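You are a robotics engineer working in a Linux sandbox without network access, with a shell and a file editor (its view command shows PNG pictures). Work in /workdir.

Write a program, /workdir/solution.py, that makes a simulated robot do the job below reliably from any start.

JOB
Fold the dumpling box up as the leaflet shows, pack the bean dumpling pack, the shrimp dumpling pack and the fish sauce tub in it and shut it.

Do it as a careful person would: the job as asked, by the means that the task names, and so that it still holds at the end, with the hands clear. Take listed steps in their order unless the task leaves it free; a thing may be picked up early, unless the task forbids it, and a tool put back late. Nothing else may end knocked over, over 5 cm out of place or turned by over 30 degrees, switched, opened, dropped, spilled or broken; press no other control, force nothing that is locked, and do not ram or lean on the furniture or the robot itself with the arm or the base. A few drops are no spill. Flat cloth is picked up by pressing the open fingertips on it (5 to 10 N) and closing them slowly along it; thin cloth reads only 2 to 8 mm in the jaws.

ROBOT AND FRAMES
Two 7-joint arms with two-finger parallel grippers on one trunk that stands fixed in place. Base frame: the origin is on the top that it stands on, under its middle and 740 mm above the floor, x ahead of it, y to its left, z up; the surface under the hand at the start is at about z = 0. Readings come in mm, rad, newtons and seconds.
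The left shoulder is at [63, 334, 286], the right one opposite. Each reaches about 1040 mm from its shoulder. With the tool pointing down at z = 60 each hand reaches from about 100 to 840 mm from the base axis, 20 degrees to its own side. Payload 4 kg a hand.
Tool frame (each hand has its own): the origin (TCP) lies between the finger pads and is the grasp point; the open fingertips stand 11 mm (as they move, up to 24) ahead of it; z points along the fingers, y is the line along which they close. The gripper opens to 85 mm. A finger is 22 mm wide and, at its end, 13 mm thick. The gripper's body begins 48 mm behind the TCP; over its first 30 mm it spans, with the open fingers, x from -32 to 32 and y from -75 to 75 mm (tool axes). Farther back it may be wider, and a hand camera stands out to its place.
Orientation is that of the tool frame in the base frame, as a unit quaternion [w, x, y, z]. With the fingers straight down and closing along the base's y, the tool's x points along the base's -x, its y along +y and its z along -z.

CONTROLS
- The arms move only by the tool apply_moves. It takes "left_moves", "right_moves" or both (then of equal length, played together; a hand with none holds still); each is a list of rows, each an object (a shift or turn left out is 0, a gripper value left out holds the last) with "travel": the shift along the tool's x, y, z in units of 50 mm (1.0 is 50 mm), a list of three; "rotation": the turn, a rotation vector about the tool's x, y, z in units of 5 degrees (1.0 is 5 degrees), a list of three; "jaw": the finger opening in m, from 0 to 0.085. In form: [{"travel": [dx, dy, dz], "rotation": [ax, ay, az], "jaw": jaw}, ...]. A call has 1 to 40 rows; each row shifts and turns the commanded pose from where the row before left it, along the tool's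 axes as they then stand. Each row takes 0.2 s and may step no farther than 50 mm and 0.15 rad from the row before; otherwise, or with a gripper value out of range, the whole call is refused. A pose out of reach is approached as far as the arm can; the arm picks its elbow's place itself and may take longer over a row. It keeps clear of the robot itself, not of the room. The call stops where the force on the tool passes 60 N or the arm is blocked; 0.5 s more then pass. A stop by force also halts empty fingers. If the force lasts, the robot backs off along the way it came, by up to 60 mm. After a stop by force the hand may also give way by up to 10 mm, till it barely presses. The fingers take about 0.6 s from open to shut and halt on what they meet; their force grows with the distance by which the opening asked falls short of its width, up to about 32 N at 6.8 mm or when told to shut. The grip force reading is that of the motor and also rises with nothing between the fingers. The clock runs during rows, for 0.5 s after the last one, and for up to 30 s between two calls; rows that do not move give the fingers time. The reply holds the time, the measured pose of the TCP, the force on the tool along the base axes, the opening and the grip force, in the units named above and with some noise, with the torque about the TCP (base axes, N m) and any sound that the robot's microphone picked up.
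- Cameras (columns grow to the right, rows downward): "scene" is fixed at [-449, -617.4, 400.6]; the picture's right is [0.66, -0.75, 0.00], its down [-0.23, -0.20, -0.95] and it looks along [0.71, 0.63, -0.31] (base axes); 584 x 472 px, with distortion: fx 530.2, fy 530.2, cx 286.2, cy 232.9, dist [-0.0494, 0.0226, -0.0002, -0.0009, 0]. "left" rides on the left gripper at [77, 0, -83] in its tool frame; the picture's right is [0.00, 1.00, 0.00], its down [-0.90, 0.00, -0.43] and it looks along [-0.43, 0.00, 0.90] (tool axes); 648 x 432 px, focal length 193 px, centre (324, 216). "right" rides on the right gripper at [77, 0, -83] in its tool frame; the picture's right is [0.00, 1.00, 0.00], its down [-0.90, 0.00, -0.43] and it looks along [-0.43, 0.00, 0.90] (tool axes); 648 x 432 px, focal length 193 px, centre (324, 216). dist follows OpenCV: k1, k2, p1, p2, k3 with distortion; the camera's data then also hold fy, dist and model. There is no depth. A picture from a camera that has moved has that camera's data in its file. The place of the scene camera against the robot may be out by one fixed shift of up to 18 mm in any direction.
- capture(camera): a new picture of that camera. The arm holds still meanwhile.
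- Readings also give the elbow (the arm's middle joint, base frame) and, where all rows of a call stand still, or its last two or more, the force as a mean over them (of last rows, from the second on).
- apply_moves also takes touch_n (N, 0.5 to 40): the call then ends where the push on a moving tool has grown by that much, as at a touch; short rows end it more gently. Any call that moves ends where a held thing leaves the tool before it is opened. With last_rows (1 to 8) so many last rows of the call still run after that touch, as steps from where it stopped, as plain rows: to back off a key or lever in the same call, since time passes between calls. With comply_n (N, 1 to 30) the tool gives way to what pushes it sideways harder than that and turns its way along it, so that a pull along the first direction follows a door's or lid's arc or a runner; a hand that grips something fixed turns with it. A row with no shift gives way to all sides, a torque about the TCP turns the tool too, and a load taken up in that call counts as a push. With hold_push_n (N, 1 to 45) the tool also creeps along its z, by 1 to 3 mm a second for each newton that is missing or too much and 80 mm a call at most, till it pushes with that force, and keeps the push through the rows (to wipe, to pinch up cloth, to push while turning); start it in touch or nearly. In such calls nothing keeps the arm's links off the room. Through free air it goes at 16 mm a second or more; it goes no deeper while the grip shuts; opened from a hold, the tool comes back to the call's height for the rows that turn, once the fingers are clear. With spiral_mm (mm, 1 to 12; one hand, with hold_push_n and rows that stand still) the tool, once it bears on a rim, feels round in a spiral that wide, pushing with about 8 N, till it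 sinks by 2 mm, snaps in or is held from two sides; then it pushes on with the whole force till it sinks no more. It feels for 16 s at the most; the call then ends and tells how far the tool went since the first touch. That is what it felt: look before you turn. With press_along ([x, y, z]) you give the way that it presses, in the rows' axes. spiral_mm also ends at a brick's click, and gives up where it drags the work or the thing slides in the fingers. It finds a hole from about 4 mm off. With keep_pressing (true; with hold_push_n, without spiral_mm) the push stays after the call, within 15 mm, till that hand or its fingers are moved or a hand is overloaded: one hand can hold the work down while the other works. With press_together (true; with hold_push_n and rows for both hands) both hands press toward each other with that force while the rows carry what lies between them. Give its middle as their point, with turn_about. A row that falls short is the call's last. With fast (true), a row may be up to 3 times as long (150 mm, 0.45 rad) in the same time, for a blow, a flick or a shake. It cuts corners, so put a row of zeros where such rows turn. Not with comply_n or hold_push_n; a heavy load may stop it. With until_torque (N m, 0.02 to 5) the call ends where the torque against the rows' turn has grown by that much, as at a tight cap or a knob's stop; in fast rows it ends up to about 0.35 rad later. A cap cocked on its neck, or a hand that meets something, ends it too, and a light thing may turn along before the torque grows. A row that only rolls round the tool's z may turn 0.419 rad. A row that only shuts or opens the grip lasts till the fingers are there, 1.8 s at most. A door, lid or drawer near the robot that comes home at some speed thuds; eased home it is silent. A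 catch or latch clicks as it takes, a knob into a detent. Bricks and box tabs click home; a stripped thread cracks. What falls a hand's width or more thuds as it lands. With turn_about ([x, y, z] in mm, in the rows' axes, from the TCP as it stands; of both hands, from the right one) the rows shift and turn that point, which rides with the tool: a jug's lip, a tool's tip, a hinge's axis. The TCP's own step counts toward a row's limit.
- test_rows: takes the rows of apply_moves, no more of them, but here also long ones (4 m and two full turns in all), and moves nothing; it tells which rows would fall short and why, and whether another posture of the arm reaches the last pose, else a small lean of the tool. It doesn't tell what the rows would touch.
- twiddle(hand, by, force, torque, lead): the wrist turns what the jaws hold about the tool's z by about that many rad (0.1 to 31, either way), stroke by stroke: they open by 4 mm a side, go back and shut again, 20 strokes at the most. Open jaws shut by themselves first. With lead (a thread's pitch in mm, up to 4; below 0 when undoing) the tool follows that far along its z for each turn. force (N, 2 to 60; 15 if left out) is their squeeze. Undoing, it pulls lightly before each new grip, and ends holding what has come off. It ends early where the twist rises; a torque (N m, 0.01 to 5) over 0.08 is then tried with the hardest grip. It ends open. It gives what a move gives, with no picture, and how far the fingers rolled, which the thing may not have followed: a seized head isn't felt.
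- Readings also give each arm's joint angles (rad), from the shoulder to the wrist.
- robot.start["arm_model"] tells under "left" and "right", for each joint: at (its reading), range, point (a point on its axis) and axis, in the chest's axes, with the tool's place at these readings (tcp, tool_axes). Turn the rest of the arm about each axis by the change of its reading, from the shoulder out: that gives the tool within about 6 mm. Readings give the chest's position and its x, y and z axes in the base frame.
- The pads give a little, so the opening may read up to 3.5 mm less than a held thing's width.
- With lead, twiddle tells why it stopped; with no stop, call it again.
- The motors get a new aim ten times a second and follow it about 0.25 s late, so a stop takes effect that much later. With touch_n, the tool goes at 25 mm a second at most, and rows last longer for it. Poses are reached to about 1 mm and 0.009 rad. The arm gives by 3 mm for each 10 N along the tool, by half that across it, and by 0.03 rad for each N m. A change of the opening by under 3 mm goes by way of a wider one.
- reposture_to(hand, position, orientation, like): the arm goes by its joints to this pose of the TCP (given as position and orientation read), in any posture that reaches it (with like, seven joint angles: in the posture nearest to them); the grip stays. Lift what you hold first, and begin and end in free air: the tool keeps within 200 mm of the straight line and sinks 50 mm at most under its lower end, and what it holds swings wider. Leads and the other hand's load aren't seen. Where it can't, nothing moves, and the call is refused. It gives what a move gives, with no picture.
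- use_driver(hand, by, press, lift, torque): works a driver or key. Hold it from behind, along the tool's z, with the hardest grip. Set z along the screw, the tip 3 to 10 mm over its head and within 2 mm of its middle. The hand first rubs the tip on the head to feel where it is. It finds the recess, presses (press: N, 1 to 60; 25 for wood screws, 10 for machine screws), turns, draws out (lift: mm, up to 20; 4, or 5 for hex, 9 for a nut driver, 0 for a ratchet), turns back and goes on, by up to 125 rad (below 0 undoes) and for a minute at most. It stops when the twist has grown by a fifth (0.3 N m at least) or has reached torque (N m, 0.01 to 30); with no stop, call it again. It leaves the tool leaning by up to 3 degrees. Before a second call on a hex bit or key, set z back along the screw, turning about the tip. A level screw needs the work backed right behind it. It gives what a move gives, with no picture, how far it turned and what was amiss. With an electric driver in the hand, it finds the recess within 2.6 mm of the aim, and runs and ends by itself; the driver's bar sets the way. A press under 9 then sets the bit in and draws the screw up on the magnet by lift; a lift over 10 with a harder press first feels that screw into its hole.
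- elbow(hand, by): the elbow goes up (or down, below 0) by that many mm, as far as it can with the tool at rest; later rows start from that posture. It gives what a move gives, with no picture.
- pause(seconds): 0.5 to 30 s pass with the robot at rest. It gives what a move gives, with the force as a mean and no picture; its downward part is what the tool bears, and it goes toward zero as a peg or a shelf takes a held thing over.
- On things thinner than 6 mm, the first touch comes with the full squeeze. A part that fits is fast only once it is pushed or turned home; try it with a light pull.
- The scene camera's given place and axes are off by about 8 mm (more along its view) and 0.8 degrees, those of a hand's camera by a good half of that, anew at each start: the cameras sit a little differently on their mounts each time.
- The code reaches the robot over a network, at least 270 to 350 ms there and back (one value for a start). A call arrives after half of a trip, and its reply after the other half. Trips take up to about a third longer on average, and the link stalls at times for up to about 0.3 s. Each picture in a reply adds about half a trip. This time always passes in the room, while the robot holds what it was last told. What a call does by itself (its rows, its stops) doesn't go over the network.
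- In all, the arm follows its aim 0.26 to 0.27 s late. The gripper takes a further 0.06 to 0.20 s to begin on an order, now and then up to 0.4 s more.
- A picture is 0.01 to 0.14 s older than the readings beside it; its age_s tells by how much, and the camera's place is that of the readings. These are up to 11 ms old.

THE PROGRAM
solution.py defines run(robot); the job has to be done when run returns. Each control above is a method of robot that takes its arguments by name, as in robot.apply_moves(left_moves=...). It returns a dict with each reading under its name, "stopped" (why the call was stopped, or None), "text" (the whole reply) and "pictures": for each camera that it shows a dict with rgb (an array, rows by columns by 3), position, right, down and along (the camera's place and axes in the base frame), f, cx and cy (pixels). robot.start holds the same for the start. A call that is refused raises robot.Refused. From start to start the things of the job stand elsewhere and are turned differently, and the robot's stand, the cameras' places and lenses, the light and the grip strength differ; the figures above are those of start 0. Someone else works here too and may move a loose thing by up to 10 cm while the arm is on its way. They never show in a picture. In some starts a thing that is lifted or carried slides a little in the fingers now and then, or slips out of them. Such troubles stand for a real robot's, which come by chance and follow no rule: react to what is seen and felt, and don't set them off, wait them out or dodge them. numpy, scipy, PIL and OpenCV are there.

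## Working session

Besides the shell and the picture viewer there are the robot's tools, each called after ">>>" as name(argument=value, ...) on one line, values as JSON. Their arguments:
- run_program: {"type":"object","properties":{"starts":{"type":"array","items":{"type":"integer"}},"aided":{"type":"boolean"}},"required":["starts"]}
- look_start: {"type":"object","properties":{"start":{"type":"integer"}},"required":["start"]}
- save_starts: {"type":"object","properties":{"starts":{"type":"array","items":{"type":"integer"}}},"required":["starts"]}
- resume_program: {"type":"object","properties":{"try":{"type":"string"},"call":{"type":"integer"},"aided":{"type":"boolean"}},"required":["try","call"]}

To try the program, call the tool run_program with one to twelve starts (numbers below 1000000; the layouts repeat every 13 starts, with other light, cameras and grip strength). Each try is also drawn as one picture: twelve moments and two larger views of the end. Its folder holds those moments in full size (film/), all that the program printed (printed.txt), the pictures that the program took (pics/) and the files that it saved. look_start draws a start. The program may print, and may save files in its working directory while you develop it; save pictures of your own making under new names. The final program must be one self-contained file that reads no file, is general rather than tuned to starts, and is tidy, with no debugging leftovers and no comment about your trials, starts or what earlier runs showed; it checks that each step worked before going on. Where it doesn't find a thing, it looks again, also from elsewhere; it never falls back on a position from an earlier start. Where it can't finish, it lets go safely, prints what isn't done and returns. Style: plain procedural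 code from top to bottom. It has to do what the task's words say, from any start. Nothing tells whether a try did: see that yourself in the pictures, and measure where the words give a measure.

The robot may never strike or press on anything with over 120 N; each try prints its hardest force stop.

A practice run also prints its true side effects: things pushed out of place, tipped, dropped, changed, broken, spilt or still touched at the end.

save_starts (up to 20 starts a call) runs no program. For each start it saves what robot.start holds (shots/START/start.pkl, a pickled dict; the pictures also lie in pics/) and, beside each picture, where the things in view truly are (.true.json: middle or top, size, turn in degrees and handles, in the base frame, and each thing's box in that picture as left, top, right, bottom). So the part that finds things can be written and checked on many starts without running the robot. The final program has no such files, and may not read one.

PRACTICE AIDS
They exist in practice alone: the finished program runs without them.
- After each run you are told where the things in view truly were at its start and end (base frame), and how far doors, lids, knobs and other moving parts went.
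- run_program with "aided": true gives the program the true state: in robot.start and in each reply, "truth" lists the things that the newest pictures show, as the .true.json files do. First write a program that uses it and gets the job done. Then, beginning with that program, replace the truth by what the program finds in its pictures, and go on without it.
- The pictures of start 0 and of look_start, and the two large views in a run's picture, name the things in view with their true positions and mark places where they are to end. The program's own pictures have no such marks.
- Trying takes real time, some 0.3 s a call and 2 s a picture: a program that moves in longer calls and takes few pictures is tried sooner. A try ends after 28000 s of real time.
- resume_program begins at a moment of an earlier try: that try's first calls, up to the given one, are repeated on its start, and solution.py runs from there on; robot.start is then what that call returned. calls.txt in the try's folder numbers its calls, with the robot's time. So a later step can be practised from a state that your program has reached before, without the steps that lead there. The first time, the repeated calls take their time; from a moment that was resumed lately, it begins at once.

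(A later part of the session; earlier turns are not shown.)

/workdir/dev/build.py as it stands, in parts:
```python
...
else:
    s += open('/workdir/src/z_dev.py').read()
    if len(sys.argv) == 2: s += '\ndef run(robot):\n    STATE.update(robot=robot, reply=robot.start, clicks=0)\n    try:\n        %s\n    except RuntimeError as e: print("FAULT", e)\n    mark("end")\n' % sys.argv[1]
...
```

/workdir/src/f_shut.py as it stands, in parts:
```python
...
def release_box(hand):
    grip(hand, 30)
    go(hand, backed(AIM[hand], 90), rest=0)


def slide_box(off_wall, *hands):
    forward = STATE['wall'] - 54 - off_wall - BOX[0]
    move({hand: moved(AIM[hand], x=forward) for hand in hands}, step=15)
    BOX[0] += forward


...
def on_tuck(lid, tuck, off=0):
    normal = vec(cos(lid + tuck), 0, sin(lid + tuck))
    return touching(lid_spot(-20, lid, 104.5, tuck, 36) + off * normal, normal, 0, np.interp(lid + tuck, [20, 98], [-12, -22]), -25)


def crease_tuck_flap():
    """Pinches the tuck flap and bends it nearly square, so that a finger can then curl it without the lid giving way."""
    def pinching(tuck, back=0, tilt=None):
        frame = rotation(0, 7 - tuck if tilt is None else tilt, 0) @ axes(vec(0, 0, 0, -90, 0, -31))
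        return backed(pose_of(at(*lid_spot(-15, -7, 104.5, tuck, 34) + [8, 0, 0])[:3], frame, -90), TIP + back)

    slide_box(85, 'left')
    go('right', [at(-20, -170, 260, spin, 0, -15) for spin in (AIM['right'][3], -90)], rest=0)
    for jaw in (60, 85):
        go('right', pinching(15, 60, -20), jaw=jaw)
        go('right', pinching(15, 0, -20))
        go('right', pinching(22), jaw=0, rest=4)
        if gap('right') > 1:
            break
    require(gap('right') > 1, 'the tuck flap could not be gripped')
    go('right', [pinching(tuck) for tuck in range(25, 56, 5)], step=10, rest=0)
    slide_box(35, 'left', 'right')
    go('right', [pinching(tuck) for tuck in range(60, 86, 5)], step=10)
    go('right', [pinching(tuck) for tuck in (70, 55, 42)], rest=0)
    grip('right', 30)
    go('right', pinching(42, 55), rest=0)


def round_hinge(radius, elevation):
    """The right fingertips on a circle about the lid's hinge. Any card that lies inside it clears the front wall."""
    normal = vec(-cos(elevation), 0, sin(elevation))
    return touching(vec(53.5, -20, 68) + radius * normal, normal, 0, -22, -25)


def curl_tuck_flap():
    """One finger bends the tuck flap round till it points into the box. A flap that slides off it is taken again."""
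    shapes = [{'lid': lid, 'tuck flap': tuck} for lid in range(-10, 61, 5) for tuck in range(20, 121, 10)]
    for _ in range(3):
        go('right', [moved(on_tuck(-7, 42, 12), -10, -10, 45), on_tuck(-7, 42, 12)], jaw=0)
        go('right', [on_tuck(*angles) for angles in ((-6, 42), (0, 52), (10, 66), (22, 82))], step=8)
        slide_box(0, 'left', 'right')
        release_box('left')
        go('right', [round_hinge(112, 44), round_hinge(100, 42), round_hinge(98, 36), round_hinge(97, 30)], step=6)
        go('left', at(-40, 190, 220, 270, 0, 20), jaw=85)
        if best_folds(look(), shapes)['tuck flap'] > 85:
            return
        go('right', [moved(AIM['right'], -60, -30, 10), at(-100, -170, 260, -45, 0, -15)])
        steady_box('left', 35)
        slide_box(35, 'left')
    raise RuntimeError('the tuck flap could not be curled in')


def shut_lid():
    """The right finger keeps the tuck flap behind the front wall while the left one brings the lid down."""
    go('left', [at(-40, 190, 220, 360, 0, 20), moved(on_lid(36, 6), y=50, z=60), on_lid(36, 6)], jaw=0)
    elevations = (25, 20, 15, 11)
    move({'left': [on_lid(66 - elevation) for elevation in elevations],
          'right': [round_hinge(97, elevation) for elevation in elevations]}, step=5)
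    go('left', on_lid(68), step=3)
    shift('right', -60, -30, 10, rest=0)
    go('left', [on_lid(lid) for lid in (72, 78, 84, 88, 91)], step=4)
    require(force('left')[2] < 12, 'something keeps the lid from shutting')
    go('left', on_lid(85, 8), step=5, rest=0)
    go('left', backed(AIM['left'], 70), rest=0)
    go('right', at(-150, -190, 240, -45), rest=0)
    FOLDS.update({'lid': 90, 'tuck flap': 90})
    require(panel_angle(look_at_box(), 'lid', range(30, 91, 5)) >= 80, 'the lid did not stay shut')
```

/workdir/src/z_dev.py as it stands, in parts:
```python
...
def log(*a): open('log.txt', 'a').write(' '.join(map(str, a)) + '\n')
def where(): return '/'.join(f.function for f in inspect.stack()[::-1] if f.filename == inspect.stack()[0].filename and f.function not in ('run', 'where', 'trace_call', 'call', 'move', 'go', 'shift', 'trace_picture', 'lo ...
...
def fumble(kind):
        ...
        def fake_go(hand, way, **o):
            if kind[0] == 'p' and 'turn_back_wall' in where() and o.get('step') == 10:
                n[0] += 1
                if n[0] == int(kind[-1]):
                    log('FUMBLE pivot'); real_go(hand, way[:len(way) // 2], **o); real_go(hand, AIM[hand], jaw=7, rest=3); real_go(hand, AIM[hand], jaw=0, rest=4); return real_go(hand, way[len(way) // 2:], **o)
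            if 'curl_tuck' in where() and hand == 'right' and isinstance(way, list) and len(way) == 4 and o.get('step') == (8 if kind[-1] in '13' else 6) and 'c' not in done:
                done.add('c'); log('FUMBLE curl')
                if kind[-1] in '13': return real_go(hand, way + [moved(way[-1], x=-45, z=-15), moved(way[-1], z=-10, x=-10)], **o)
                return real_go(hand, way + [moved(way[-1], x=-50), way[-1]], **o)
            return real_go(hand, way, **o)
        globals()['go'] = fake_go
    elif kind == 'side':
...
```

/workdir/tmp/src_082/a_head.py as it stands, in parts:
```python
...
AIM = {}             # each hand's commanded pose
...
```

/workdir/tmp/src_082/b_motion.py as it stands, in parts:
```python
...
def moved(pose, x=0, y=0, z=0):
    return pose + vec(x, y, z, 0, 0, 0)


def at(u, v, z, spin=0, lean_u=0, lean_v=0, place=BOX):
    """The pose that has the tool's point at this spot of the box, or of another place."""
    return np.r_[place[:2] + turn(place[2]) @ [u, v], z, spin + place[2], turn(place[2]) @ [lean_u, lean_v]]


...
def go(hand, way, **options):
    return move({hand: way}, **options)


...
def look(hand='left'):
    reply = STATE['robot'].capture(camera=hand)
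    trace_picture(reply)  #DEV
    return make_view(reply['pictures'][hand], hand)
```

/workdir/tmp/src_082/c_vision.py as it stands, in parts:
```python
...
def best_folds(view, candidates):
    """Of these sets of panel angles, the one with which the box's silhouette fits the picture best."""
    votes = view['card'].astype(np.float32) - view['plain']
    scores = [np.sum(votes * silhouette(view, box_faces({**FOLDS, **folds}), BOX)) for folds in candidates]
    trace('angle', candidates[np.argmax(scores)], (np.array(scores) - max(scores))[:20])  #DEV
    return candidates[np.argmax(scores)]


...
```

```bash
cd /workdir && python3 - <<'E'
p='/workdir/src/f_shut.py'; s=open(p).read()
a=s.index('def curl_tuck_flap'); b=s.index('def shut_lid')
s=s[:a]+'''def curl_tuck_flap():
    """One finger bends the tuck flap round till it points into the box. A flap that slides off it is taken again."""
    shapes = [{'lid': lid, 'tuck flap': tuck} for lid in range(-10, 61, 5) for tuck in range(20, 121, 5)]
    lid, tuck = 0, 44
    for attempt in range(3):
        go('right', [moved(on_tuck(lid, tuck, 4), z=45), on_tuck(lid, tuck, 4)], jaw=0)
        go('right', [on_tuck(lid + 3, tuck + 12), on_tuck(max(lid + 3, 12), 80)], step=8)
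        if not attempt:
            release_box('left')
        go('right', [round_hinge(radius, min(elevation, 68 - lid))
                     for radius, elevation in ((112, 48), (101, 42), (98, 36), (97, 30))], step=6)
        go('left', at(-40, 190, 220, 270, 0, 20), jaw=85)
        if best_folds(look(), shapes)['tuck flap'] > 85:
            return
        go('right', [moved(AIM['right'], -60, -30, 10), at(-100, -170, 260, -45, 0, -15)])
        lid, tuck = best_folds(look(), shapes).values()
    raise RuntimeError('the tuck flap could not be curled in')


'''+s[b:]
s=s.replace("""    go('right', pinching(42, 55), rest=0)
""","""    go('right', pinching(42, 55), rest=0)
    slide_box(0, 'left')
""")
open(p,'w').write(s)
p='/workdir/src/z_dev.py'; s=open(p).read()
a=s.index("            if 'curl_tuck' in where() and hand == 'right'"); b=s.index("            return real_go(hand, way, **o)\n        globals()['go'] = fake_go")
s=s[:a]+'''            if kind[0] == 'c' and 'curl_tuck' in where() and hand == 'right' and 'c' not in done and o.get('step') in (6, 8):
                if o['step'] == 6: done.add('c'); log('FUMBLE', kind)
                if kind == 'curl3': return real_go(hand, moved(AIM[hand], z=50) if o['step'] == 8 else at(-30, -40, 260, 0, -15, -25))
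                if o['step'] == 6 and kind == 'curl1': return real_go(hand, [way[0], moved(way[0], x=-45), moved(way[-1], x=-35), way[-1]], **o)
                if o['step'] == 6: return real_go(hand, way + [moved(way[-1], x=-50), way[-1]], **o)
'''+s[b:]
open(p,'w').write(s)
E
python3 dev/mkdrop.py "{1060:[],1061:[],1062:[],1063:['curl1'],1064:[],1065:['curl2'],1066:[],1067:['curl3'],1068:[],1069:[],1070:[],1081:['curl2']}"; python3 -c "print([s%13 for s in [*range(1060,1071),1081]])"
```

```text
[7, 8, 9, 10, 11, 12, 0, 1, 2, 3, 4, 2]
```

>>> run_program(starts=[1060,1061,1062,1063,1064,1065,1066,1067,1068,1069,1070,1081], aided=true)

```text
start 1060: the program ran to its end; ended at 870 s after 349 calls; force stops 0; side effects: none; picture: runs/084_start1060/film.png
truly, at the start (base frame, mm): dumpling box middle [93.0, 166.0, 1.0], turned -87.0 degrees; bean dumpling pack middle [34.0, -218.0, 9.0], turned 121.0 degrees; shrimp dumpling pack middle [172.0, -230.0, 9.0], turned -20.0 degrees; fish sauce tub middle [198.0, -25.0, 9.0], turned -121.0 degrees; leaflet middle [355.0, -297.0, 133.0], turned -93.0 degrees; dumpling box tuck flap middle [350.0, 180.0, 1.0], turned to -0.0 degrees (shut 90.0, open 0.0); dumpling box lid middle [267.0, 175.0, 1.0], turned to -0.0 degrees (shut 90.0, open 0.0); dumpling box right lid wing middle [273.0, 72.0, 1.0], turned to 0.0 degrees (shut 90.0, open 0.0); dumpling box left lid wing middle [262.0, 278.0, 1.0], turned to 0.0 degrees (shut 90.0, open 0.0); dumpling box back wall middle [181.0, 171.0, 1.0], turned to -0.0 degrees (shut 90.0, open 0.0); dumpling box right back ear middle [185.0, 64.0, 1.0], turned to 0.0 degrees (shut 90.0, open 0.0); dumpling box left back ear middle [173.0, 277.0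, 1.0], turned to 0.0 degrees (shut 90.0, open 0.0)
truly, at the end (base frame, mm): dumpling box left wall top middle [444.0, 426.0, 69.0], turned to 88.9 degrees (shut 90.0, open 0.0); dumpling box lid middle [446.0, 343.0, 69.0], turned to 90.5 degrees (shut 90.0, open 0.0); dumpling box left lid wing middle [445.0, 417.0, 43.0], turned to 96.4 degrees (shut 90.0, open 0.0); dumpling box tuck flap middle [393.0, 342.0, 37.0], turned to 89.1 degrees (shut 90.0, open 0.0); dumpling box front wall middle [391.0, 342.0, 35.0], turned to 89.9 degrees (shut 90.0, open 0.0); dumpling box left inner wall middle [444.0, 423.0, 36.0], turned to 90.5 degrees (shut 90.0, open 0.0); dumpling box left outer wall middle [444.0, 429.0, 35.0], turned to 89.6 degrees (shut 90.0, open 0.0); dumpling box right wall top middle [445.0, 259.0, 69.0], turned to 87.4 degrees (shut 90.0, open 0.0); dumpling box back wall middle [498.0, 343.0, 35.0], turned to 90.0 degrees (shut 90.0, open 0.0); dumpling box right lid wing middle [446.0, 268.0, 43.0], turned to 96.5 degrees (shut 90.0, open 0.0); dumpling box right inner wall middle [445.0, 262.0, 36.0], turned to 92.0 degrees (shut 90.0, open 0.0); dumpling box right outer wall middle [445.0, 257.0, 35.0], turned to 89.6 degrees (shut 90.0, open 0.0)
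truly, parts that move: dumpling box tuck flap turns from 90 (shut) to 0 (open) degrees: -0 at the start, -0 to 113.3 on the way, 89.1 at the end; dumpling box lid turns from 90 (shut) to 0 (open) degrees: -0 at the start, -1.4 to 90.5 on the way, 90.5 at the end; dumpling box right lid wing turns from 90 (shut) to 0 (open) degrees: 0 at the start, 0 to 172 on the way, 96.5 at the end; dumpling box left lid wing turns from 90 (shut) to 0 (open) degrees: 0 at the start, 0 to 172 on the way, 96.4 at the end; dumpling box back wall turns from 90 (shut) to 0 (open) degrees: -0 at the start, -0.1 to 90.2 on the way, 90 at the end; dumpling box right back ear turns from 90 (shut) to 0 (open) degrees: 0 at the start, 0 to 172 on the way, 89.5 at the end; dumpling box left back ear turns from 90 (shut) to 0 (open) degrees: 0 at the start, 0 to 172 on the way, 89.5 at the end; dumpling box right inner wall turns from 90 (shut) to 0 (open) degrees: 0 at the start, 0 to 94 on the way, 92 at the end
The box is folded, packed and shut.

start 1061: the program ran to its end; ended at 844 s after 347 calls; force stops 0; side effects: none; picture: runs/084_start1061/film.png
truly, at the start (base frame, mm): dumpling box middle [74.0, 175.0, 1.0], turned -97.0 degrees; bean dumpling pack middle [161.0, -211.0, 9.0], turned 97.0 degrees; dumpling box inside top [78.0, 174.0, 2.0], turned -97.0 degrees; shrimp dumpling pack middle [18.0, -190.0, 9.0], turned 109.0 degrees; fish sauce tub middle [140.0, -99.0, 9.0], turned 84.0 degrees; leaflet middle [387.0, -250.0, 133.0], turned -93.0 degrees; dumpling box tuck flap middle [329.0, 142.0, 1.0], turned to -0.0 degrees (shut 90.0, open 0.0); dumpling box lid middle [247.0, 153.0, 1.0], turned to -0.0 degrees (shut 90.0, open 0.0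); dumpling box left lid wing middle [260.0, 255.0, 1.0], turned to 0.0 degrees (shut 90.0, open 0.0); dumpling box right lid wing middle [234.0, 50.0, 1.0], turned to 0.0 degrees (shut 90.0, open 0.0); dumpling box back wall middle [161.0, 164.0, 1.0], turned to -0.0 degrees (shut 90.0, open 0.0); dumpling box left back ear middle [173.0, 270.0, 1.0], turned to 0.0 degrees (shut 90.0, open 0.0); dumpling box right back ear middle [146.0, 58.0, 1.0], turned to 0.0 degrees (shut 90.0, open 0.0)
truly, at the end (base frame, mm): dumpling box left wall top middle [445.0, 432.0, 69.0], turned to 89.9 degrees (shut 90.0, open 0.0); dumpling box lid middle [446.0, 348.0, 68.0], turned to 90.8 degrees (shut 90.0, open 0.0); dumpling box tuck flap middle [394.0, 348.0, 37.0], turned to 88.8 degrees (shut 90.0, open 0.0); dumpling box left lid wing middle [446.0, 423.0, 43.0], turned to 95.6 degrees (shut 90.0, open 0.0); dumpling box front wall middle [391.0, 348.0, 35.0], turned to 89.7 degrees (shut 90.0, open 0.0); dumpling box left inner wall middle [445.0, 429.0, 36.0], turned to 89.5 degrees (shut 90.0, open 0.0); dumpling box left outer wall middle [445.0, 434.0, 35.0], turned to 89.6 degrees (shut 90.0, open 0.0); dumpling box right wall top middle [445.0, 265.0, 69.0], turned to 88.7 degrees (shut 90.0, open 0.0); dumpling box right lid wing middle [446.0, 273.0, 43.0], turned to 95.7 degrees (shut 90.0, open 0.0); dumpling box back wall middle [499.0, 349.0, 35.0], turned to 90.0 degrees (shut 90.0, open 0.0); dumpling box right inner wall middle [445.0, 267.0, 36.0], turned to 90.7 degrees (shut 90.0, open 0.0); dumpling box right outer wall middle [445.0, 262.0, 35.0], turned to 89.6 degrees (shut 90.0, open 0.0); leaflet middle [387.0, -250.0, 133.0], turned -93.0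 degrees
truly, parts that move: dumpling box tuck flap turns from 90 (shut) to 0 (open) degrees: -0 at the start, -0 to 112.5 on the way, 88.8 at the end; dumpling box lid turns from 90 (shut) to 0 (open) degrees: -0 at the start, -1.3 to 90.8 on the way, 90.8 at the end; dumpling box left lid wing turns from 90 (shut) to 0 (open) degrees: 0 at the start, 0 to 172 on the way, 95.6 at the end; dumpling box right lid wing turns from 90 (shut) to 0 (open) degrees: 0 at the start, 0 to 172 on the way, 95.7 at the end; dumpling box back wall turns from 90 (shut) to 0 (open) degrees: -0 at the start, -0.2 to 90.2 on the way, 90 at the end; dumpling box left back ear turns from 90 (shut) to 0 (open) degrees: 0 at the start, 0 to 172 on the way, 89.5 at the end; dumpling box right back ear turns from 90 (shut) to 0 (open) degrees: 0 at the start, 0 to 172 on the way, 89.5 at the end; dumpling box right inner wall turns from 90 (shut) to 0 (open) degrees: 0 at the start, 0 to 106 on the way, 90.7 at the end
The box is folded, packed and shut.

start 1062: the program ran to its end; ended at 879 s after 363 calls; force stops 0; side effects: none; picture: runs/084_start1062/film.png
truly, at the start (base frame, mm): dumpling box middle [150.0, 163.0, 1.0], turned -70.0 degrees; bean dumpling pack middle [8.0, -183.0, 9.0], turned -171.0 degrees; dumpling box inside top [154.0, 164.0, 2.0], turned -70.0 degrees; shrimp dumpling pack middle [190.0, -103.0, 9.0], turned 21.0 degrees; fish sauce tub middle [102.0, -209.0, 9.0], turned 138.0 degrees; leaflet middle [370.0, -218.0, 133.0], turned -92.0 degrees; dumpling box tuck flap middle [391.0, 252.0, 1.0], turned to -0.0 degrees (shut 90.0, open 0.0); dumpling box right lid wing middle [349.0, 126.0, 1.0], turned to 0.0 degrees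 (shut 90.0, open 0.0); dumpling box lid middle [313.0, 223.0, 1.0], turned to -0.0 degrees (shut 90.0, open 0.0); dumpling box right back ear middle [268.0, 92.0, 1.0], turned to 0.0 degrees (shut 90.0, open 0.0); dumpling box back wall middle [232.0, 193.0, 1.0], turned to -0.0 degrees (shut 90.0, open 0.0); dumpling box left lid wing middle [278.0, 320.0, 1.0], turned to 0.0 degrees (shut 90.0, open 0.0); dumpling box left back ear middle [194.0, 293.0, 1.0], turned to 0.0 degrees (shut 90.0, open 0.0); dumpling box right outer wall middle [191.0, 50.0, 1.0], turned to -0.0 degrees (shut 90.0, open 0.0); dumpling box right wall top middle [204.0, 16.0, 1.0], turned to 0.0 degrees (shut 90.0, open 0.0); dumpling box right inner wall middle [216.0, -17.0, 1.0], turned to 0.0 degrees (shut 90.0, open 0.0)
truly, at the end (base frame, mm): dumpling box left wall top middle [444.0, 432.0, 69.0], turned to 90.7 degrees (shut 90.0, open 0.0); dumpling box lid middle [447.0, 348.0, 69.0], turned to 91.4 degrees (shut 90.0, open 0.0); dumpling box tuck flap middle [394.0, 348.0, 38.0], turned to 88.2 degrees (shut 90.0, open 0.0); dumpling box left lid wing middle [446.0, 423.0, 43.0], turned to 96.0 degrees (shut 90.0, open 0.0); dumpling box front wall middle [391.0, 348.0, 35.0], turned to 90.3 degrees (shut 90.0, open 0.0); dumpling box left inner wall middle [444.0, 429.0, 36.0], turned to 88.7 degrees (shut 90.0, open 0.0); dumpling box left outer wall middle [444.0, 434.0, 35.0], turned to 89.6 degrees (shut 90.0, open 0.0); dumpling box right wall top middle [444.0, 264.0, 69.0], turned to 89.7 degrees (shut 90.0, open 0.0); dumpling box back wall middle [498.0, 348.0, 35.0], turned to 88.9 degrees (shut 90.0, open 0.0); dumpling box right lid wing middle [446.0, 273.0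, 43.0], turned to 96.0 degrees (shut 90.0, open 0.0); dumpling box right inner wall middle [444.0, 267.0, 36.0], turned to 89.7 degrees (shut 90.0, open 0.0); dumpling box right outer wall middle [444.0, 262.0, 35.0], turned to 89.6 degrees (shut 90.0, open 0.0); leaflet middle [370.0, -218.0, 133.0], turned -92.0 degrees
truly, parts that move: dumpling box tuck flap turns from 90 (shut) to 0 (open) degrees: -0 at the start, -0 to 113.3 on the way, 88.2 at the end; dumpling box right lid wing turns from 90 (shut) to 0 (open) degrees: 0 at the start, 0 to 172 on the way, 96 at the end; dumpling box lid turns from 90 (shut) to 0 (open) degrees: -0 at the start, -2.4 to 91.4 on the way, 91.4 at the end; dumpling box right back ear turns from 90 (shut) to 0 (open) degrees: 0 at the start, 0 to 172 on the way, 89.5 at the end; dumpling box back wall turns from 90 (shut) to 0 (open) degrees: -0 at the start, -0.1 to 90.1 on the way, 88.9 at the end; dumpling box left lid wing turns from 90 (shut) to 0 (open) degrees: 0 at the start, 0 to 172 on the way, 96 at the end; dumpling box left back ear turns from 90 (shut) to 0 (open) degrees: 0 at the start, 0 to 172 on the way, 89.5 at the end; dumpling box right outer wall turns from 90 (shut) to 0 (open) degrees: -0 at the start, -0.7 to 90.4 on the way, 89.6 at the end
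The box is folded, packed and shut.

start 1063: the program ran to its end; ended at 883 s after 345 calls; force stops 0; side effects: none; picture: runs/084_start1063/film.png
truly, at the start (base frame, mm): dumpling box middle [143.0, 151.0, 1.0], turned -105.0 degrees; bean dumpling pack middle [27.0, -220.0, 9.0], turned -80.0 degrees; dumpling box inside top [147.0, 150.0, 2.0], turned -105.0 degrees; shrimp dumpling pack middle [147.0, -188.0, 9.0], turned 92.0 degrees; fish sauce tub middle [236.0, -163.0, 9.0], turned 120.0 degrees; leaflet middle [397.0, -276.0, 133.0], turned -90.0 degrees; dumpling box tuck flap middle [392.0, 85.0, 1.0], turned to -0.0 degrees (shut 90.0, open 0.0); dumpling box left lid wing middle [339.0, 206.0, 1.0], turned to 0.0 degrees (shut 90.0, open 0.0); dumpling box lid middle [311.0, 106.0, 1.0], turned to -0.0 degrees (shut 90.0, open 0.0); dumpling box left back ear middle [254.0, 232.0, 1.0], turned to 0.0 degrees (shut 90.0, open 0.0); dumpling box right lid wing middle [285.0, 7.0, 1.0], turned to 0.0 degrees (shut 90.0, open 0.0); dumpling box back wall middle [228.0, 129.0, 1.0], turned to -0.0 degrees (shut 90.0, open 0.0); dumpling box right back ear middle [199.0, 26.0, 1.0], turned to 0.0 degrees (shut 90.0, open 0.0); dumpling box left outer wall middle [175.0, 267.0, 1.0], turned to -0.0 degrees (shut 90.0, open 0.0); dumpling box left wall top middle [184.0, 302.0, 1.0], turned to 0.0 degrees (shut 90.0, open 0.0); dumpling box left inner wall middle [193.0, 337.0, 1.0], turned to 0.0 degrees (shut 90.0, open 0.0)
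truly, at the end (base frame, mm): dumpling box left wall top middle [440.0, 426.0, 69.0], turned to 91.4 degrees (shut 90.0, open 0.0); dumpling box lid middle [444.0, 342.0, 68.0], turned to 91.4 degrees (shut 90.0, open 0.0); dumpling box left lid wing middle [442.0, 416.0, 43.0], turned to 99.5 degrees (shut 90.0, open 0.0); dumpling box tuck flap middle [391.0, 341.0, 36.0], turned to 88.2 degrees (shut 90.0, open 0.0); dumpling box front wall middle [389.0, 341.0, 35.0], turned to 90.1 degrees (shut 90.0, open 0.0); dumpling box left inner wall middle [440.0, 423.0, 35.0], turned to 88.0 degrees (shut 90.0, open 0.0); dumpling box left outer wall middle [440.0, 428.0, 35.0], turned to 89.6 degrees (shut 90.0, open 0.0); dumpling box right wall top middle [445.0, 259.0, 69.0], turned to 88.7 degrees (shut 90.0, open 0.0); dumpling box back wall middle [496.0, 344.0, 35.0], turned to 89.8 degrees (shut 90.0, open 0.0); dumpling box right lid wing middle [446.0, 268.0, 43.0], turned to 96.6 degrees (shut 90.0, open 0.0); dumpling box right inner wall middle [445.0, 262.0, 36.0], turned to 90.7 degrees (shut 90.0, open 0.0); dumpling box right outer wall middle [445.0, 256.0, 35.0], turned to 89.6 degrees (shut 90.0, open 0.0)
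truly, parts that move: dumpling box tuck flap turns from 90 (shut) to 0 (open) degrees: -0 at the start, -0 to 113.1 on the way, 88.2 at the end; dumpling box left lid wing turns from 90 (shut) to 0 (open) degrees: 0 at the start, 0 to 172 on the way, 99.5 at the end; dumpling box lid turns from 90 (shut) to 0 (open) degrees: -0 at the start, -1.8 to 91.4 on the way, 91.4 at the end; dumpling box left back ear turns from 90 (shut) to 0 (open) degrees: 0 at the start, 0 to 172 on the way, 89.5 at the end; dumpling box right lid wing turns from 90 (shut) to 0 (open) degrees: 0 at the start, 0 to 172 on the way, 96.6 at the end; dumpling box back wall turns from 90 (shut) to 0 (open) degrees: -0 at the start, -0.1 to 90.1 on the way, 89.8 at the end; dumpling box right back ear turns from 90 (shut) to 0 (open) degrees: 0 at the start, 0 to 172 on the way, 89.5 at the end; dumpling box left outer wall turns from 90 (shut) to 0 (open) degrees: -0 at the start, -0.2 to 90.4 on the way, 89.6 at the end
The box is folded, packed and shut.

start 1064: the program ran to its end; ended at 902 s after 366 calls; force stops 0; side effects: none; picture: runs/084_start1064/film.png
truly, at the start (base frame, mm): dumpling box middle [188.0, 205.0, 1.0], turned -79.0 degrees; bean dumpling pack middle [66.0, -217.0, 9.0], turned 157.0 degrees; dumpling box inside top [192.0, 206.0, 2.0], turned -79.0 degrees; shrimp dumpling pack middle [113.0, -58.0, 9.0], turned 48.0 degrees; fish sauce tub middle [206.0, -122.0, 9.0], turned 9.0 degrees; leaflet middle [394.0, -143.0, 133.0], turned -91.0 degrees; dumpling box lid middle [359.0, 238.0, 1.0], turned to -0.0 degrees (shut 90.0, open 0.0); dumpling box tuck flap middle [441.0, 253.0, 1.0], turned to -0.0 degrees (shut 90.0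, open 0.0); dumpling box right lid wing middle [379.0, 137.0, 1.0], turned to 0.0 degrees (shut 90.0, open 0.0); dumpling box left lid wing middle [340.0, 339.0, 1.0], turned to 0.0 degrees (shut 90.0, open 0.0); dumpling box back wall middle [274.0, 221.0, 1.0], turned to -0.0 degrees (shut 90.0, open 0.0); dumpling box right back ear middle [293.0, 116.0, 1.0], turned to 0.0 degrees (shut 90.0, open 0.0); dumpling box left back ear middle [252.0, 326.0, 1.0], turned to 0.0 degrees (shut 90.0, open 0.0); dumpling box right inner wall middle [225.0, 16.0, 1.0], turned to 0.0 degrees (shut 90.0, open 0.0); dumpling box right outer wall middle [211.0, 87.0, 1.0], turned to -0.0 degrees (shut 90.0, open 0.0); dumpling box left outer wall middle [166.0, 323.0, 1.0], turned to -0.0 degrees (shut 90.0, open 0.0)
truly, at the end (base frame, mm): dumpling box left wall top middle [445.0, 431.0, 69.0], turned to 89.6 degrees (shut 90.0, open 0.0); dumpling box lid middle [447.0, 348.0, 68.0], turned to 90.6 degrees (shut 90.0, open 0.0); dumpling box left lid wing middle [446.0, 420.0, 43.0], turned to 100.9 degrees (shut 90.0, open 0.0); dumpling box tuck flap middle [394.0, 348.0, 37.0], turned to 89.0 degrees (shut 90.0, open 0.0); dumpling box front wall middle [392.0, 348.0, 35.0], turned to 89.6 degrees (shut 90.0, open 0.0); dumpling box left inner wall middle [445.0, 429.0, 36.0], turned to 89.8 degrees (shut 90.0, open 0.0); dumpling box left outer wall middle [445.0, 434.0, 35.0], turned to 89.6 degrees (shut 90.0, open 0.0); dumpling box right wall top middle [445.0, 264.0, 69.0], turned to 89.4 degrees (shut 90.0, open 0.0); dumpling box back wall middle [499.0, 348.0, 35.0], turned to 90.0 degrees (shut 90.0, open 0.0); dumpling box right lid wing middle [446.0,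 273.0, 43.0], turned to 96.2 degrees (shut 90.0, open 0.0); dumpling box right inner wall middle [445.0, 267.0, 36.0], turned to 90.0 degrees (shut 90.0, open 0.0); dumpling box right outer wall middle [445.0, 262.0, 35.0], turned to 89.6 degrees (shut 90.0, open 0.0); leaflet middle [394.0, -143.0, 133.0], turned -91.0 degrees
truly, parts that move: dumpling box lid turns from 90 (shut) to 0 (open) degrees: -0 at the start, -1.2 to 90.6 on the way, 90.6 at the end; dumpling box tuck flap turns from 90 (shut) to 0 (open) degrees: -0 at the start, -0 to 111.9 on the way, 89 at the end; dumpling box right lid wing turns from 90 (shut) to 0 (open) degrees: 0 at the start, 0 to 172 on the way, 96.2 at the end; dumpling box left lid wing turns from 90 (shut) to 0 (open) degrees: 0 at the start, 0 to 172 on the way, 100.9 at the end; dumpling box back wall turns from 90 (shut) to 0 (open) degrees: -0 at the start, -0.1 to 90.2 on the way, 90 at the end; dumpling box right back ear turns from 90 (shut) to 0 (open) degrees: 0 at the start, 0 to 172 on the way, 89.5 at the end; dumpling box left back ear turns from 90 (shut) to 0 (open) degrees: 0 at the start, 0 to 172 on the way, 89.5 at the end; dumpling box right inner wall turns from 90 (shut) to 0 (open) degrees: 0 at the start, -0.2 to 107 on the way, 90 at the end
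The box is folded, packed and shut.

start 1065: the program ran to its end; ended at 972 s after 400 calls; force stops 0; side effects: none; picture: runs/084_start1065/film.png
truly, at the start (base frame, mm): dumpling box middle [103.0, 153.0, 1.0], turned -83.0 degrees; bean dumpling pack middle [156.0, -285.0, 9.0], turned -176.0 degrees; dumpling box inside top [107.0, 154.0, 2.0], turned -83.0 degrees; shrimp dumpling pack middle [110.0, -155.0, 9.0], turned -179.0 degrees; fish sauce tub middle [203.0, -127.0, 9.0], turned 0.0 degrees; leaflet middle [387.0, -228.0, 133.0], turned -89.0 degrees; dumpling box tuck flap middle [358.0, 186.0, 1.0], turned to -0.0 degrees (shut 90.0, open 0.0); dumpling box right lid wing middle [289.0, 73.0, 1.0], turned to 0.0 degrees (shut 90.0, open 0.0); dumpling box lid middle [276.0, 175.0, 1.0], turned to -0.0 degrees (shut 90.0, open 0.0); dumpling box right back ear middle [202.0, 58.0, 1.0], turned to 0.0 degrees (shut 90.0, open 0.0); dumpling box back wall middle [190.0, 164.0, 1.0], turned to -0.0 degrees (shut 90.0, open 0.0); dumpling box left lid wing middle [263.0, 277.0, 1.0], turned to 0.0 degrees (shut 90.0, open 0.0); dumpling box left back ear middle [175.0, 270.0, 1.0], turned to 0.0 degrees (shut 90.0, open 0.0); dumpling box right outer wall middle [118.0, 34.0, 1.0], turned to -0.0 degrees (shut 90.0, open 0.0); dumpling box right wall top middle [123.0, -2.0, 1.0], turned to 0.0 degrees (shut 90.0, open 0.0); dumpling box right inner wall middle [127.0, -37.0, 1.0], turned to 0.0 degrees (shut 90.0, open 0.0)
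truly, at the end (base frame, mm): dumpling box left wall top middle [439.0, 429.0, 69.0], turned to 92.3 degrees (shut 90.0, open 0.0); dumpling box lid middle [443.0, 346.0, 69.0], turned to 90.2 degrees (shut 90.0, open 0.0); dumpling box left lid wing middle [440.0, 419.0, 44.0], turned to 99.3 degrees (shut 90.0, open 0.0); dumpling box tuck flap middle [391.0, 344.0, 38.0], turned to 89.5 degrees (shut 90.0, open 0.0); dumpling box front wall middle [389.0, 344.0, 35.0], turned to 90.2 degrees (shut 90.0, open 0.0); dumpling box left inner wall middle [439.0, 426.0, 35.0], turned to 87.0 degrees (shut 90.0, open 0.0); dumpling box left outer wall middle [439.0, 432.0, 35.0], turned to 89.6 degrees (shut 90.0, open 0.0); dumpling box right wall top middle [445.0, 262.0, 69.0], turned to 88.5 degrees (shut 90.0, open 0.0); dumpling box back wall middle [496.0, 348.0, 35.0], turned to 90.0 degrees (shut 90.0, open 0.0); dumpling box right lid wing middle [446.0, 271.0, 43.0], turned to 96.4 degrees (shut 90.0, open 0.0); dumpling box right inner wall middle [445.0, 265.0, 36.0], turned to 90.9 degrees (shut 90.0, open 0.0); dumpling box right outer wall middle [445.0, 260.0, 35.0], turned to 89.6 degrees (shut 90.0, open 0.0); leaflet middle [387.0, -228.0, 133.0], turned -89.0 degrees
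truly, parts that move: dumpling box tuck flap turns from 90 (shut) to 0 (open) degrees: -0 at the start, -0 to 113.1 on the way, 89.5 at the end; dumpling box right lid wing turns from 90 (shut) to 0 (open) degrees: 0 at the start, 0 to 172 on the way, 96.4 at the end; dumpling box lid turns from 90 (shut) to 0 (open) degrees: -0 at the start, -1.4 to 90.2 on the way, 90.2 at the end; dumpling box right back ear turns from 90 (shut) to 0 (open) degrees: 0 at the start, 0 to 172 on the way, 89.5 at the end; dumpling box back wall turns from 90 (shut) to 0 (open) degrees: -0 at the start, -0.1 to 90.1 on the way, 90 at the end; dumpling box left lid wing turns from 90 (shut) to 0 (open) degrees: 0 at the start, 0 to 172 on the way, 99.3 at the end; dumpling box left back ear turns from 90 (shut) to 0 (open) degrees: 0 at the start, 0 to 172 on the way, 89.5 at the end; dumpling box right outer wall turns from 90 (shut) to 0 (open) degrees: -0 at the start, -0.2 to 90.4 on the way, 89.6 at the end
The box is folded, packed and shut.

start 1066: the program ran to its end; ended at 831 s after 346 calls; force stops 0; side effects: none; picture: runs/084_start1066/film.png
truly, at the start (base frame, mm): dumpling box middle [168.0, 161.0, 1.0], turned -90.0 degrees; bean dumpling pack middle [183.0, -280.0, 9.0], turned 75.0 degrees; dumpling box inside top [172.0, 161.0, 2.0], turned -90.0 degrees; shrimp dumpling pack middle [122.0, -185.0, 9.0], turned 179.0 degrees; fish sauce tub middle [15.0, -201.0, 9.0], turned -102.0 degrees; leaflet middle [394.0, -228.0, 133.0], turned -89.0 degrees; dumpling box right lid wing middle [342.0, 58.0, 1.0], turned to 0.0 degrees (shut 90.0, open 0.0); dumpling box lid middle [341.0, 161.0, 1.0], turned to -0.0 degrees (shut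 90.0, open 0.0); dumpling box right back ear middle [254.0, 54.0, 1.0], turned to 0.0 degrees (shut 90.0, open 0.0); dumpling box tuck flap middle [425.0, 162.0, 1.0], turned to -0.0 degrees (shut 90.0, open 0.0); dumpling box back wall middle [255.0, 161.0, 1.0], turned to -0.0 degrees (shut 90.0, open 0.0); dumpling box right outer wall middle [168.0, 41.0, 1.0], turned to -0.0 degrees (shut 90.0, open 0.0); dumpling box right wall top middle [168.0, 4.0, 1.0], turned to 0.0 degrees (shut 90.0, open 0.0); dumpling box left lid wing middle [342.0, 264.0, 1.0], turned to 0.0 degrees (shut 90.0, open 0.0); dumpling box right inner wall middle [168.0, -31.0, 1.0], turned to 0.0 degrees (shut 90.0, open 0.0); dumpling box left back ear middle [253.0, 268.0, 1.0], turned to 0.0 degrees (shut 90.0, open 0.0)
truly, at the end (base frame, mm): dumpling box left wall top middle [443.0, 430.0, 69.0], turned to 91.0 degrees (shut 90.0, open 0.0); dumpling box lid middle [446.0, 347.0, 69.0], turned to 91.6 degrees (shut 90.0, open 0.0); dumpling box tuck flap middle [393.0, 347.0, 38.0], turned to 87.9 degrees (shut 90.0, open 0.0); dumpling box left lid wing middle [446.0, 422.0, 43.0], turned to 95.6 degrees (shut 90.0, open 0.0); dumpling box front wall middle [390.0, 347.0, 35.0], turned to 90.4 degrees (shut 90.0, open 0.0); dumpling box left inner wall middle [443.0, 428.0, 36.0], turned to 88.4 degrees (shut 90.0, open 0.0); dumpling box left outer wall middle [443.0, 433.0, 35.0], turned to 89.6 degrees (shut 90.0, open 0.0); dumpling box right wall top middle [444.0, 263.0, 69.0], turned to 88.7 degrees (shut 90.0, open 0.0); dumpling box back wall middle [498.0, 347.0, 35.0], turned to 88.5 degrees (shut 90.0, open 0.0); dumpling box right lid wing middle [446.0, 272.0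, 43.0], turned to 95.7 degrees (shut 90.0, open 0.0); dumpling box right inner wall middle [444.0, 266.0, 36.0], turned to 90.7 degrees (shut 90.0, open 0.0); dumpling box right outer wall middle [444.0, 261.0, 35.0], turned to 89.6 degrees (shut 90.0, open 0.0); leaflet middle [394.0, -228.0, 133.0], turned -89.0 degrees
truly, parts that move: dumpling box right lid wing turns from 90 (shut) to 0 (open) degrees: 0 at the start, 0 to 172 on the way, 95.7 at the end; dumpling box lid turns from 90 (shut) to 0 (open) degrees: -0 at the start, -2.6 to 91.6 on the way, 91.6 at the end; dumpling box right back ear turns from 90 (shut) to 0 (open) degrees: 0 at the start, 0 to 172 on the way, 89.5 at the end; dumpling box tuck flap turns from 90 (shut) to 0 (open) degrees: -0 at the start, -0 to 113.4 on the way, 87.9 at the end; dumpling box back wall turns from 90 (shut) to 0 (open) degrees: -0 at the start, -0.1 to 90.1 on the way, 88.5 at the end; dumpling box right outer wall turns from 90 (shut) to 0 (open) degrees: -0 at the start, -0.1 to 90.4 on the way, 89.6 at the end; dumpling box right wall top turns from 90 (shut) to 0 (open) degrees: 0 at the start, 0 to 103.1 on the way, 88.7 at the end; dumpling box left lid wing turns from 90 (shut) to 0 (open) degrees: 0 at the start, 0 to 172 on the way, 95.6 at the end
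The box is folded, packed and shut.

start 1067: the program ran to its end; ended at 1021 s after 408 calls; force stops 0; side effects: none; picture: runs/084_start1067/film.png
truly, at the start (base frame, mm): dumpling box middle [123.0, 165.0, 1.0], turned -99.0 degrees; bean dumpling pack middle [178.0, -255.0, 9.0], turned 60.0 degrees; dumpling box inside top [127.0, 164.0, 2.0], turned -99.0 degrees; shrimp dumpling pack middle [78.0, -226.0, 9.0], turned 120.0 degrees; fish sauce tub middle [164.0, -104.0, 9.0], turned -105.0 degrees; leaflet middle [355.0, -289.0, 133.0], turned -95.0 degrees; dumpling box tuck flap middle [377.0, 126.0, 1.0], turned to -0.0 degrees (shut 90.0, open 0.0); dumpling box lid middle [295.0, 138.0, 1.0], turned to -0.0 degrees (shut 90.0, open 0.0); dumpling box right lid wing middle [280.0, 36.0, 1.0], turned to 0.0 degrees (shut 90.0, open 0.0); dumpling box left lid wing middle [311.0, 240.0, 1.0], turned to 0.0 degrees (shut 90.0, open 0.0); dumpling box back wall middle [209.0, 152.0, 1.0], turned to -0.0 degrees (shut 90.0, open 0.0); dumpling box right back ear middle [191.0, 46.0, 1.0], turned to 0.0 degrees (shut 90.0, open 0.0); dumpling box left back ear middle [224.0, 258.0, 1.0], turned to 0.0 degrees (shut 90.0, open 0.0); dumpling box right outer wall middle [105.0, 46.0, 1.0], turned to -0.0 degrees (shut 90.0, open 0.0); dumpling box right wall top middle [99.0, 10.0, 1.0], turned to 0.0 degrees (shut 90.0, open 0.0); dumpling box left outer wall middle [141.0, 283.0, 1.0], turned to -0.0 degrees (shut 90.0, open 0.0)
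truly, at the end (base frame, mm): dumpling box middle [443.0, 279.0, 1.0], turned -90.0 degrees; bean dumpling pack middle [449.0, 280.0, 11.0], turned -8.0 degrees; dumpling box inside top [447.0, 279.0, 2.0], turned -90.0 degrees; shrimp dumpling pack middle [449.0, 280.0, 28.0], turned 172.0 degrees; fish sauce tub middle [449.0, 280.0, 46.0], turned 163.0 degrees; dumpling box tuck flap middle [404.0, 279.0, 161.0], turned to 31.3 degrees (shut 90.0, open 0.0); dumpling box left lid wing middle [446.0, 354.0, 94.0], turned to 96.2 degrees (shut 90.0, open 0.0); dumpling box left wall top middle [443.0, 363.0, 69.0], turned to 89.5 degrees (shut 90.0, open 0.0); dumpling box lid middle [466.0, 279.0, 110.0], turned to 40.7 degrees (shut 90.0, open 0.0); dumpling box left outer wall middle [443.0, 365.0, 35.0], turned to 89.6 degrees (shut 90.0, open 0.0); dumpling box left inner wall middle [443.0, 360.0, 36.0], turned to 89.9 degrees (shut 90.0, open 0.0); dumpling box right lid wing middle [446.0, 204.0, 94.0], turned to 95.9 degrees (shut 90.0, open 0.0); dumpling box front wall middle [390.0, 279.0, 35.0], turned to 90.3 degrees (shut 90.0, open 0.0); dumpling box right wall top middle [443.0, 195.0, 69.0], turned to 88.6 degrees (shut 90.0, open 0.0); dumpling box back wall middle [498.0, 279.0, 35.0], turned to 88.2 degrees (shut 90.0, open 0.0); dumpling box right inner wall middle [443.0, 198.0, 36.0], turned to 90.8 degrees (shut 90.0, open 0.0)
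truly, parts that move: dumpling box tuck flap turns from 90 (shut) to 0 (open) degrees: -0 at the start, -0 to 83.3 on the way, 31.3 at the end; dumpling box lid turns from 90 (shut) to 0 (open) degrees: -0 at the start, -1.2 to 74.2 on the way, 40.7 at the end; dumpling box right lid wing turns from 90 (shut) to 0 (open) degrees: 0 at the start, 0 to 172 on the way, 95.9 at the end; dumpling box left lid wing turns from 90 (shut) to 0 (open) degrees: 0 at the start, 0 to 172 on the way, 96.2 at the end; dumpling box back wall turns from 90 (shut) to 0 (open) degrees: -0 at the start, -0.1 to 90.1 on the way, 88.2 at the end; dumpling box right back ear turns from 90 (shut) to 0 (open) degrees: 0 at the start, 0 to 172 on the way, 89.5 at the end; dumpling box left back ear turns from 90 (shut) to 0 (open) degrees: 0 at the start, 0 to 172 on the way, 89.5 at the end; dumpling box right outer wall turns from 90 (shut) to 0 (open) degrees: -0 at the start, -0.1 to 90.4 on the way, 89.6 at the end
Stopped: something keeps the lid from shutting. Not done: shut the lid

start 1068: the program ran to its end; ended at 846 s after 345 calls; force stops 0; side effects: none; picture: runs/084_start1068/film.png
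truly, at the start (base frame, mm): dumpling box middle [70.0, 164.0, 1.0], turned -109.0 degrees; bean dumpling pack middle [114.0, -64.0, 9.0], turned -71.0 degrees; dumpling box inside top [74.0, 163.0, 2.0], turned -109.0 degrees; shrimp dumpling pack middle [121.0, -166.0, 9.0], turned -157.0 degrees; fish sauce tub middle [9.0, -230.0, 9.0], turned -99.0 degrees; leaflet middle [343.0, -206.0, 133.0], turned -90.0 degrees; dumpling box left lid wing middle [268.0, 206.0, 1.0], turned to 0.0 degrees (shut 90.0, open 0.0); dumpling box tuck flap middle [314.0, 82.0, 1.0], turned to -0.0 degrees (shut 90.0, open 0.0); dumpling box lid middle [235.0, 109.0, 1.0], turned to -0.0 degrees (shut 90.0, open 0.0); dumpling box left back ear middle [186.0, 238.0, 1.0], turned to 0.0 degrees (shut 90.0, open 0.0); dumpling box back wall middle [153.0, 136.0, 1.0], turned to -0.0 degrees (shut 90.0, open 0.0); dumpling box right lid wing middle [203.0, 11.0, 1.0], turned to 0.0 degrees (shut 90.0, open 0.0); dumpling box left outer wall middle [108.0, 278.0, 1.0], turned to -0.0 degrees (shut 90.0, open 0.0); dumpling box left wall top middle [120.0, 312.0, 1.0], turned to 0.0 degrees (shut 90.0, open 0.0); dumpling box left inner wall middle [131.0, 346.0, 1.0], turned to 0.0 degrees (shut 90.0, open 0.0); dumpling box right back ear middle [117.0, 35.0, 1.0], turned to 0.0 degrees (shut 90.0, open 0.0)
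truly, at the end (base frame, mm): dumpling box left wall top middle [395.0, 482.0, 69.0], turned to 93.0 degrees (shut 90.0, open 0.0); dumpling box lid middle [397.0, 398.0, 69.0], turned to 90.7 degrees (shut 90.0, open 0.0); dumpling box left lid wing middle [396.0, 471.0, 43.0], turned to 99.2 degrees (shut 90.0, open 0.0); dumpling box tuck flap middle [344.0, 398.0, 37.0], turned to 88.9 degrees (shut 90.0, open 0.0); dumpling box front wall middle [342.0, 398.0, 35.0], turned to 90.0 degrees (shut 90.0, open 0.0); dumpling box left inner wall middle [395.0, 479.0, 35.0], turned to 86.4 degrees (shut 90.0, open 0.0); dumpling box left outer wall middle [395.0, 484.0, 35.0], turned to 89.6 degrees (shut 90.0, open 0.0); dumpling box right wall top middle [395.0, 314.0, 69.0], turned to 88.3 degrees (shut 90.0, open 0.0); dumpling box right lid wing middle [396.0, 324.0, 43.0], turned to 99.2 degrees (shut 90.0, open 0.0); dumpling box back wall middle [449.0, 398.0, 35.0], turned to 89.7 degrees (shut 90.0, open 0.0); dumpling box right inner wall middle [395.0, 317.0, 36.0], turned to 91.1 degrees (shut 90.0, open 0.0); dumpling box right outer wall middle [395.0, 312.0, 35.0], turned to 89.6 degrees (shut 90.0, open 0.0)
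truly, parts that move: dumpling box left lid wing turns from 90 (shut) to 0 (open) degrees: 0 at the start, 0 to 172 on the way, 99.2 at the end; dumpling box tuck flap turns from 90 (shut) to 0 (open) degrees: -0 at the start, -0 to 113.1 on the way, 88.9 at the end; dumpling box lid turns from 90 (shut) to 0 (open) degrees: -0 at the start, -2.3 to 90.7 on the way, 90.7 at the end; dumpling box left back ear turns from 90 (shut) to 0 (open) degrees: 0 at the start, 0 to 172 on the way, 89.5 at the end; dumpling box back wall turns from 90 (shut) to 0 (open) degrees: -0 at the start, -0.1 to 90.1 on the way, 89.7 at the end; dumpling box right lid wing turns from 90 (shut) to 0 (open) degrees: 0 at the start, 0 to 172 on the way, 99.2 at the end; dumpling box left outer wall turns from 90 (shut) to 0 (open) degrees: -0 at the start, -0 to 90.4 on the way, 89.6 at the end; dumpling box left wall top turns from 90 (shut) to 0 (open) degrees: 0 at the start, 0 to 102.3 on the way, 93 at the end
The box is folded, packed and shut.

start 1069: the program ran to its end; ended at 908 s after 368 calls; force stops 0; side effects: none; picture: runs/084_start1069/film.png
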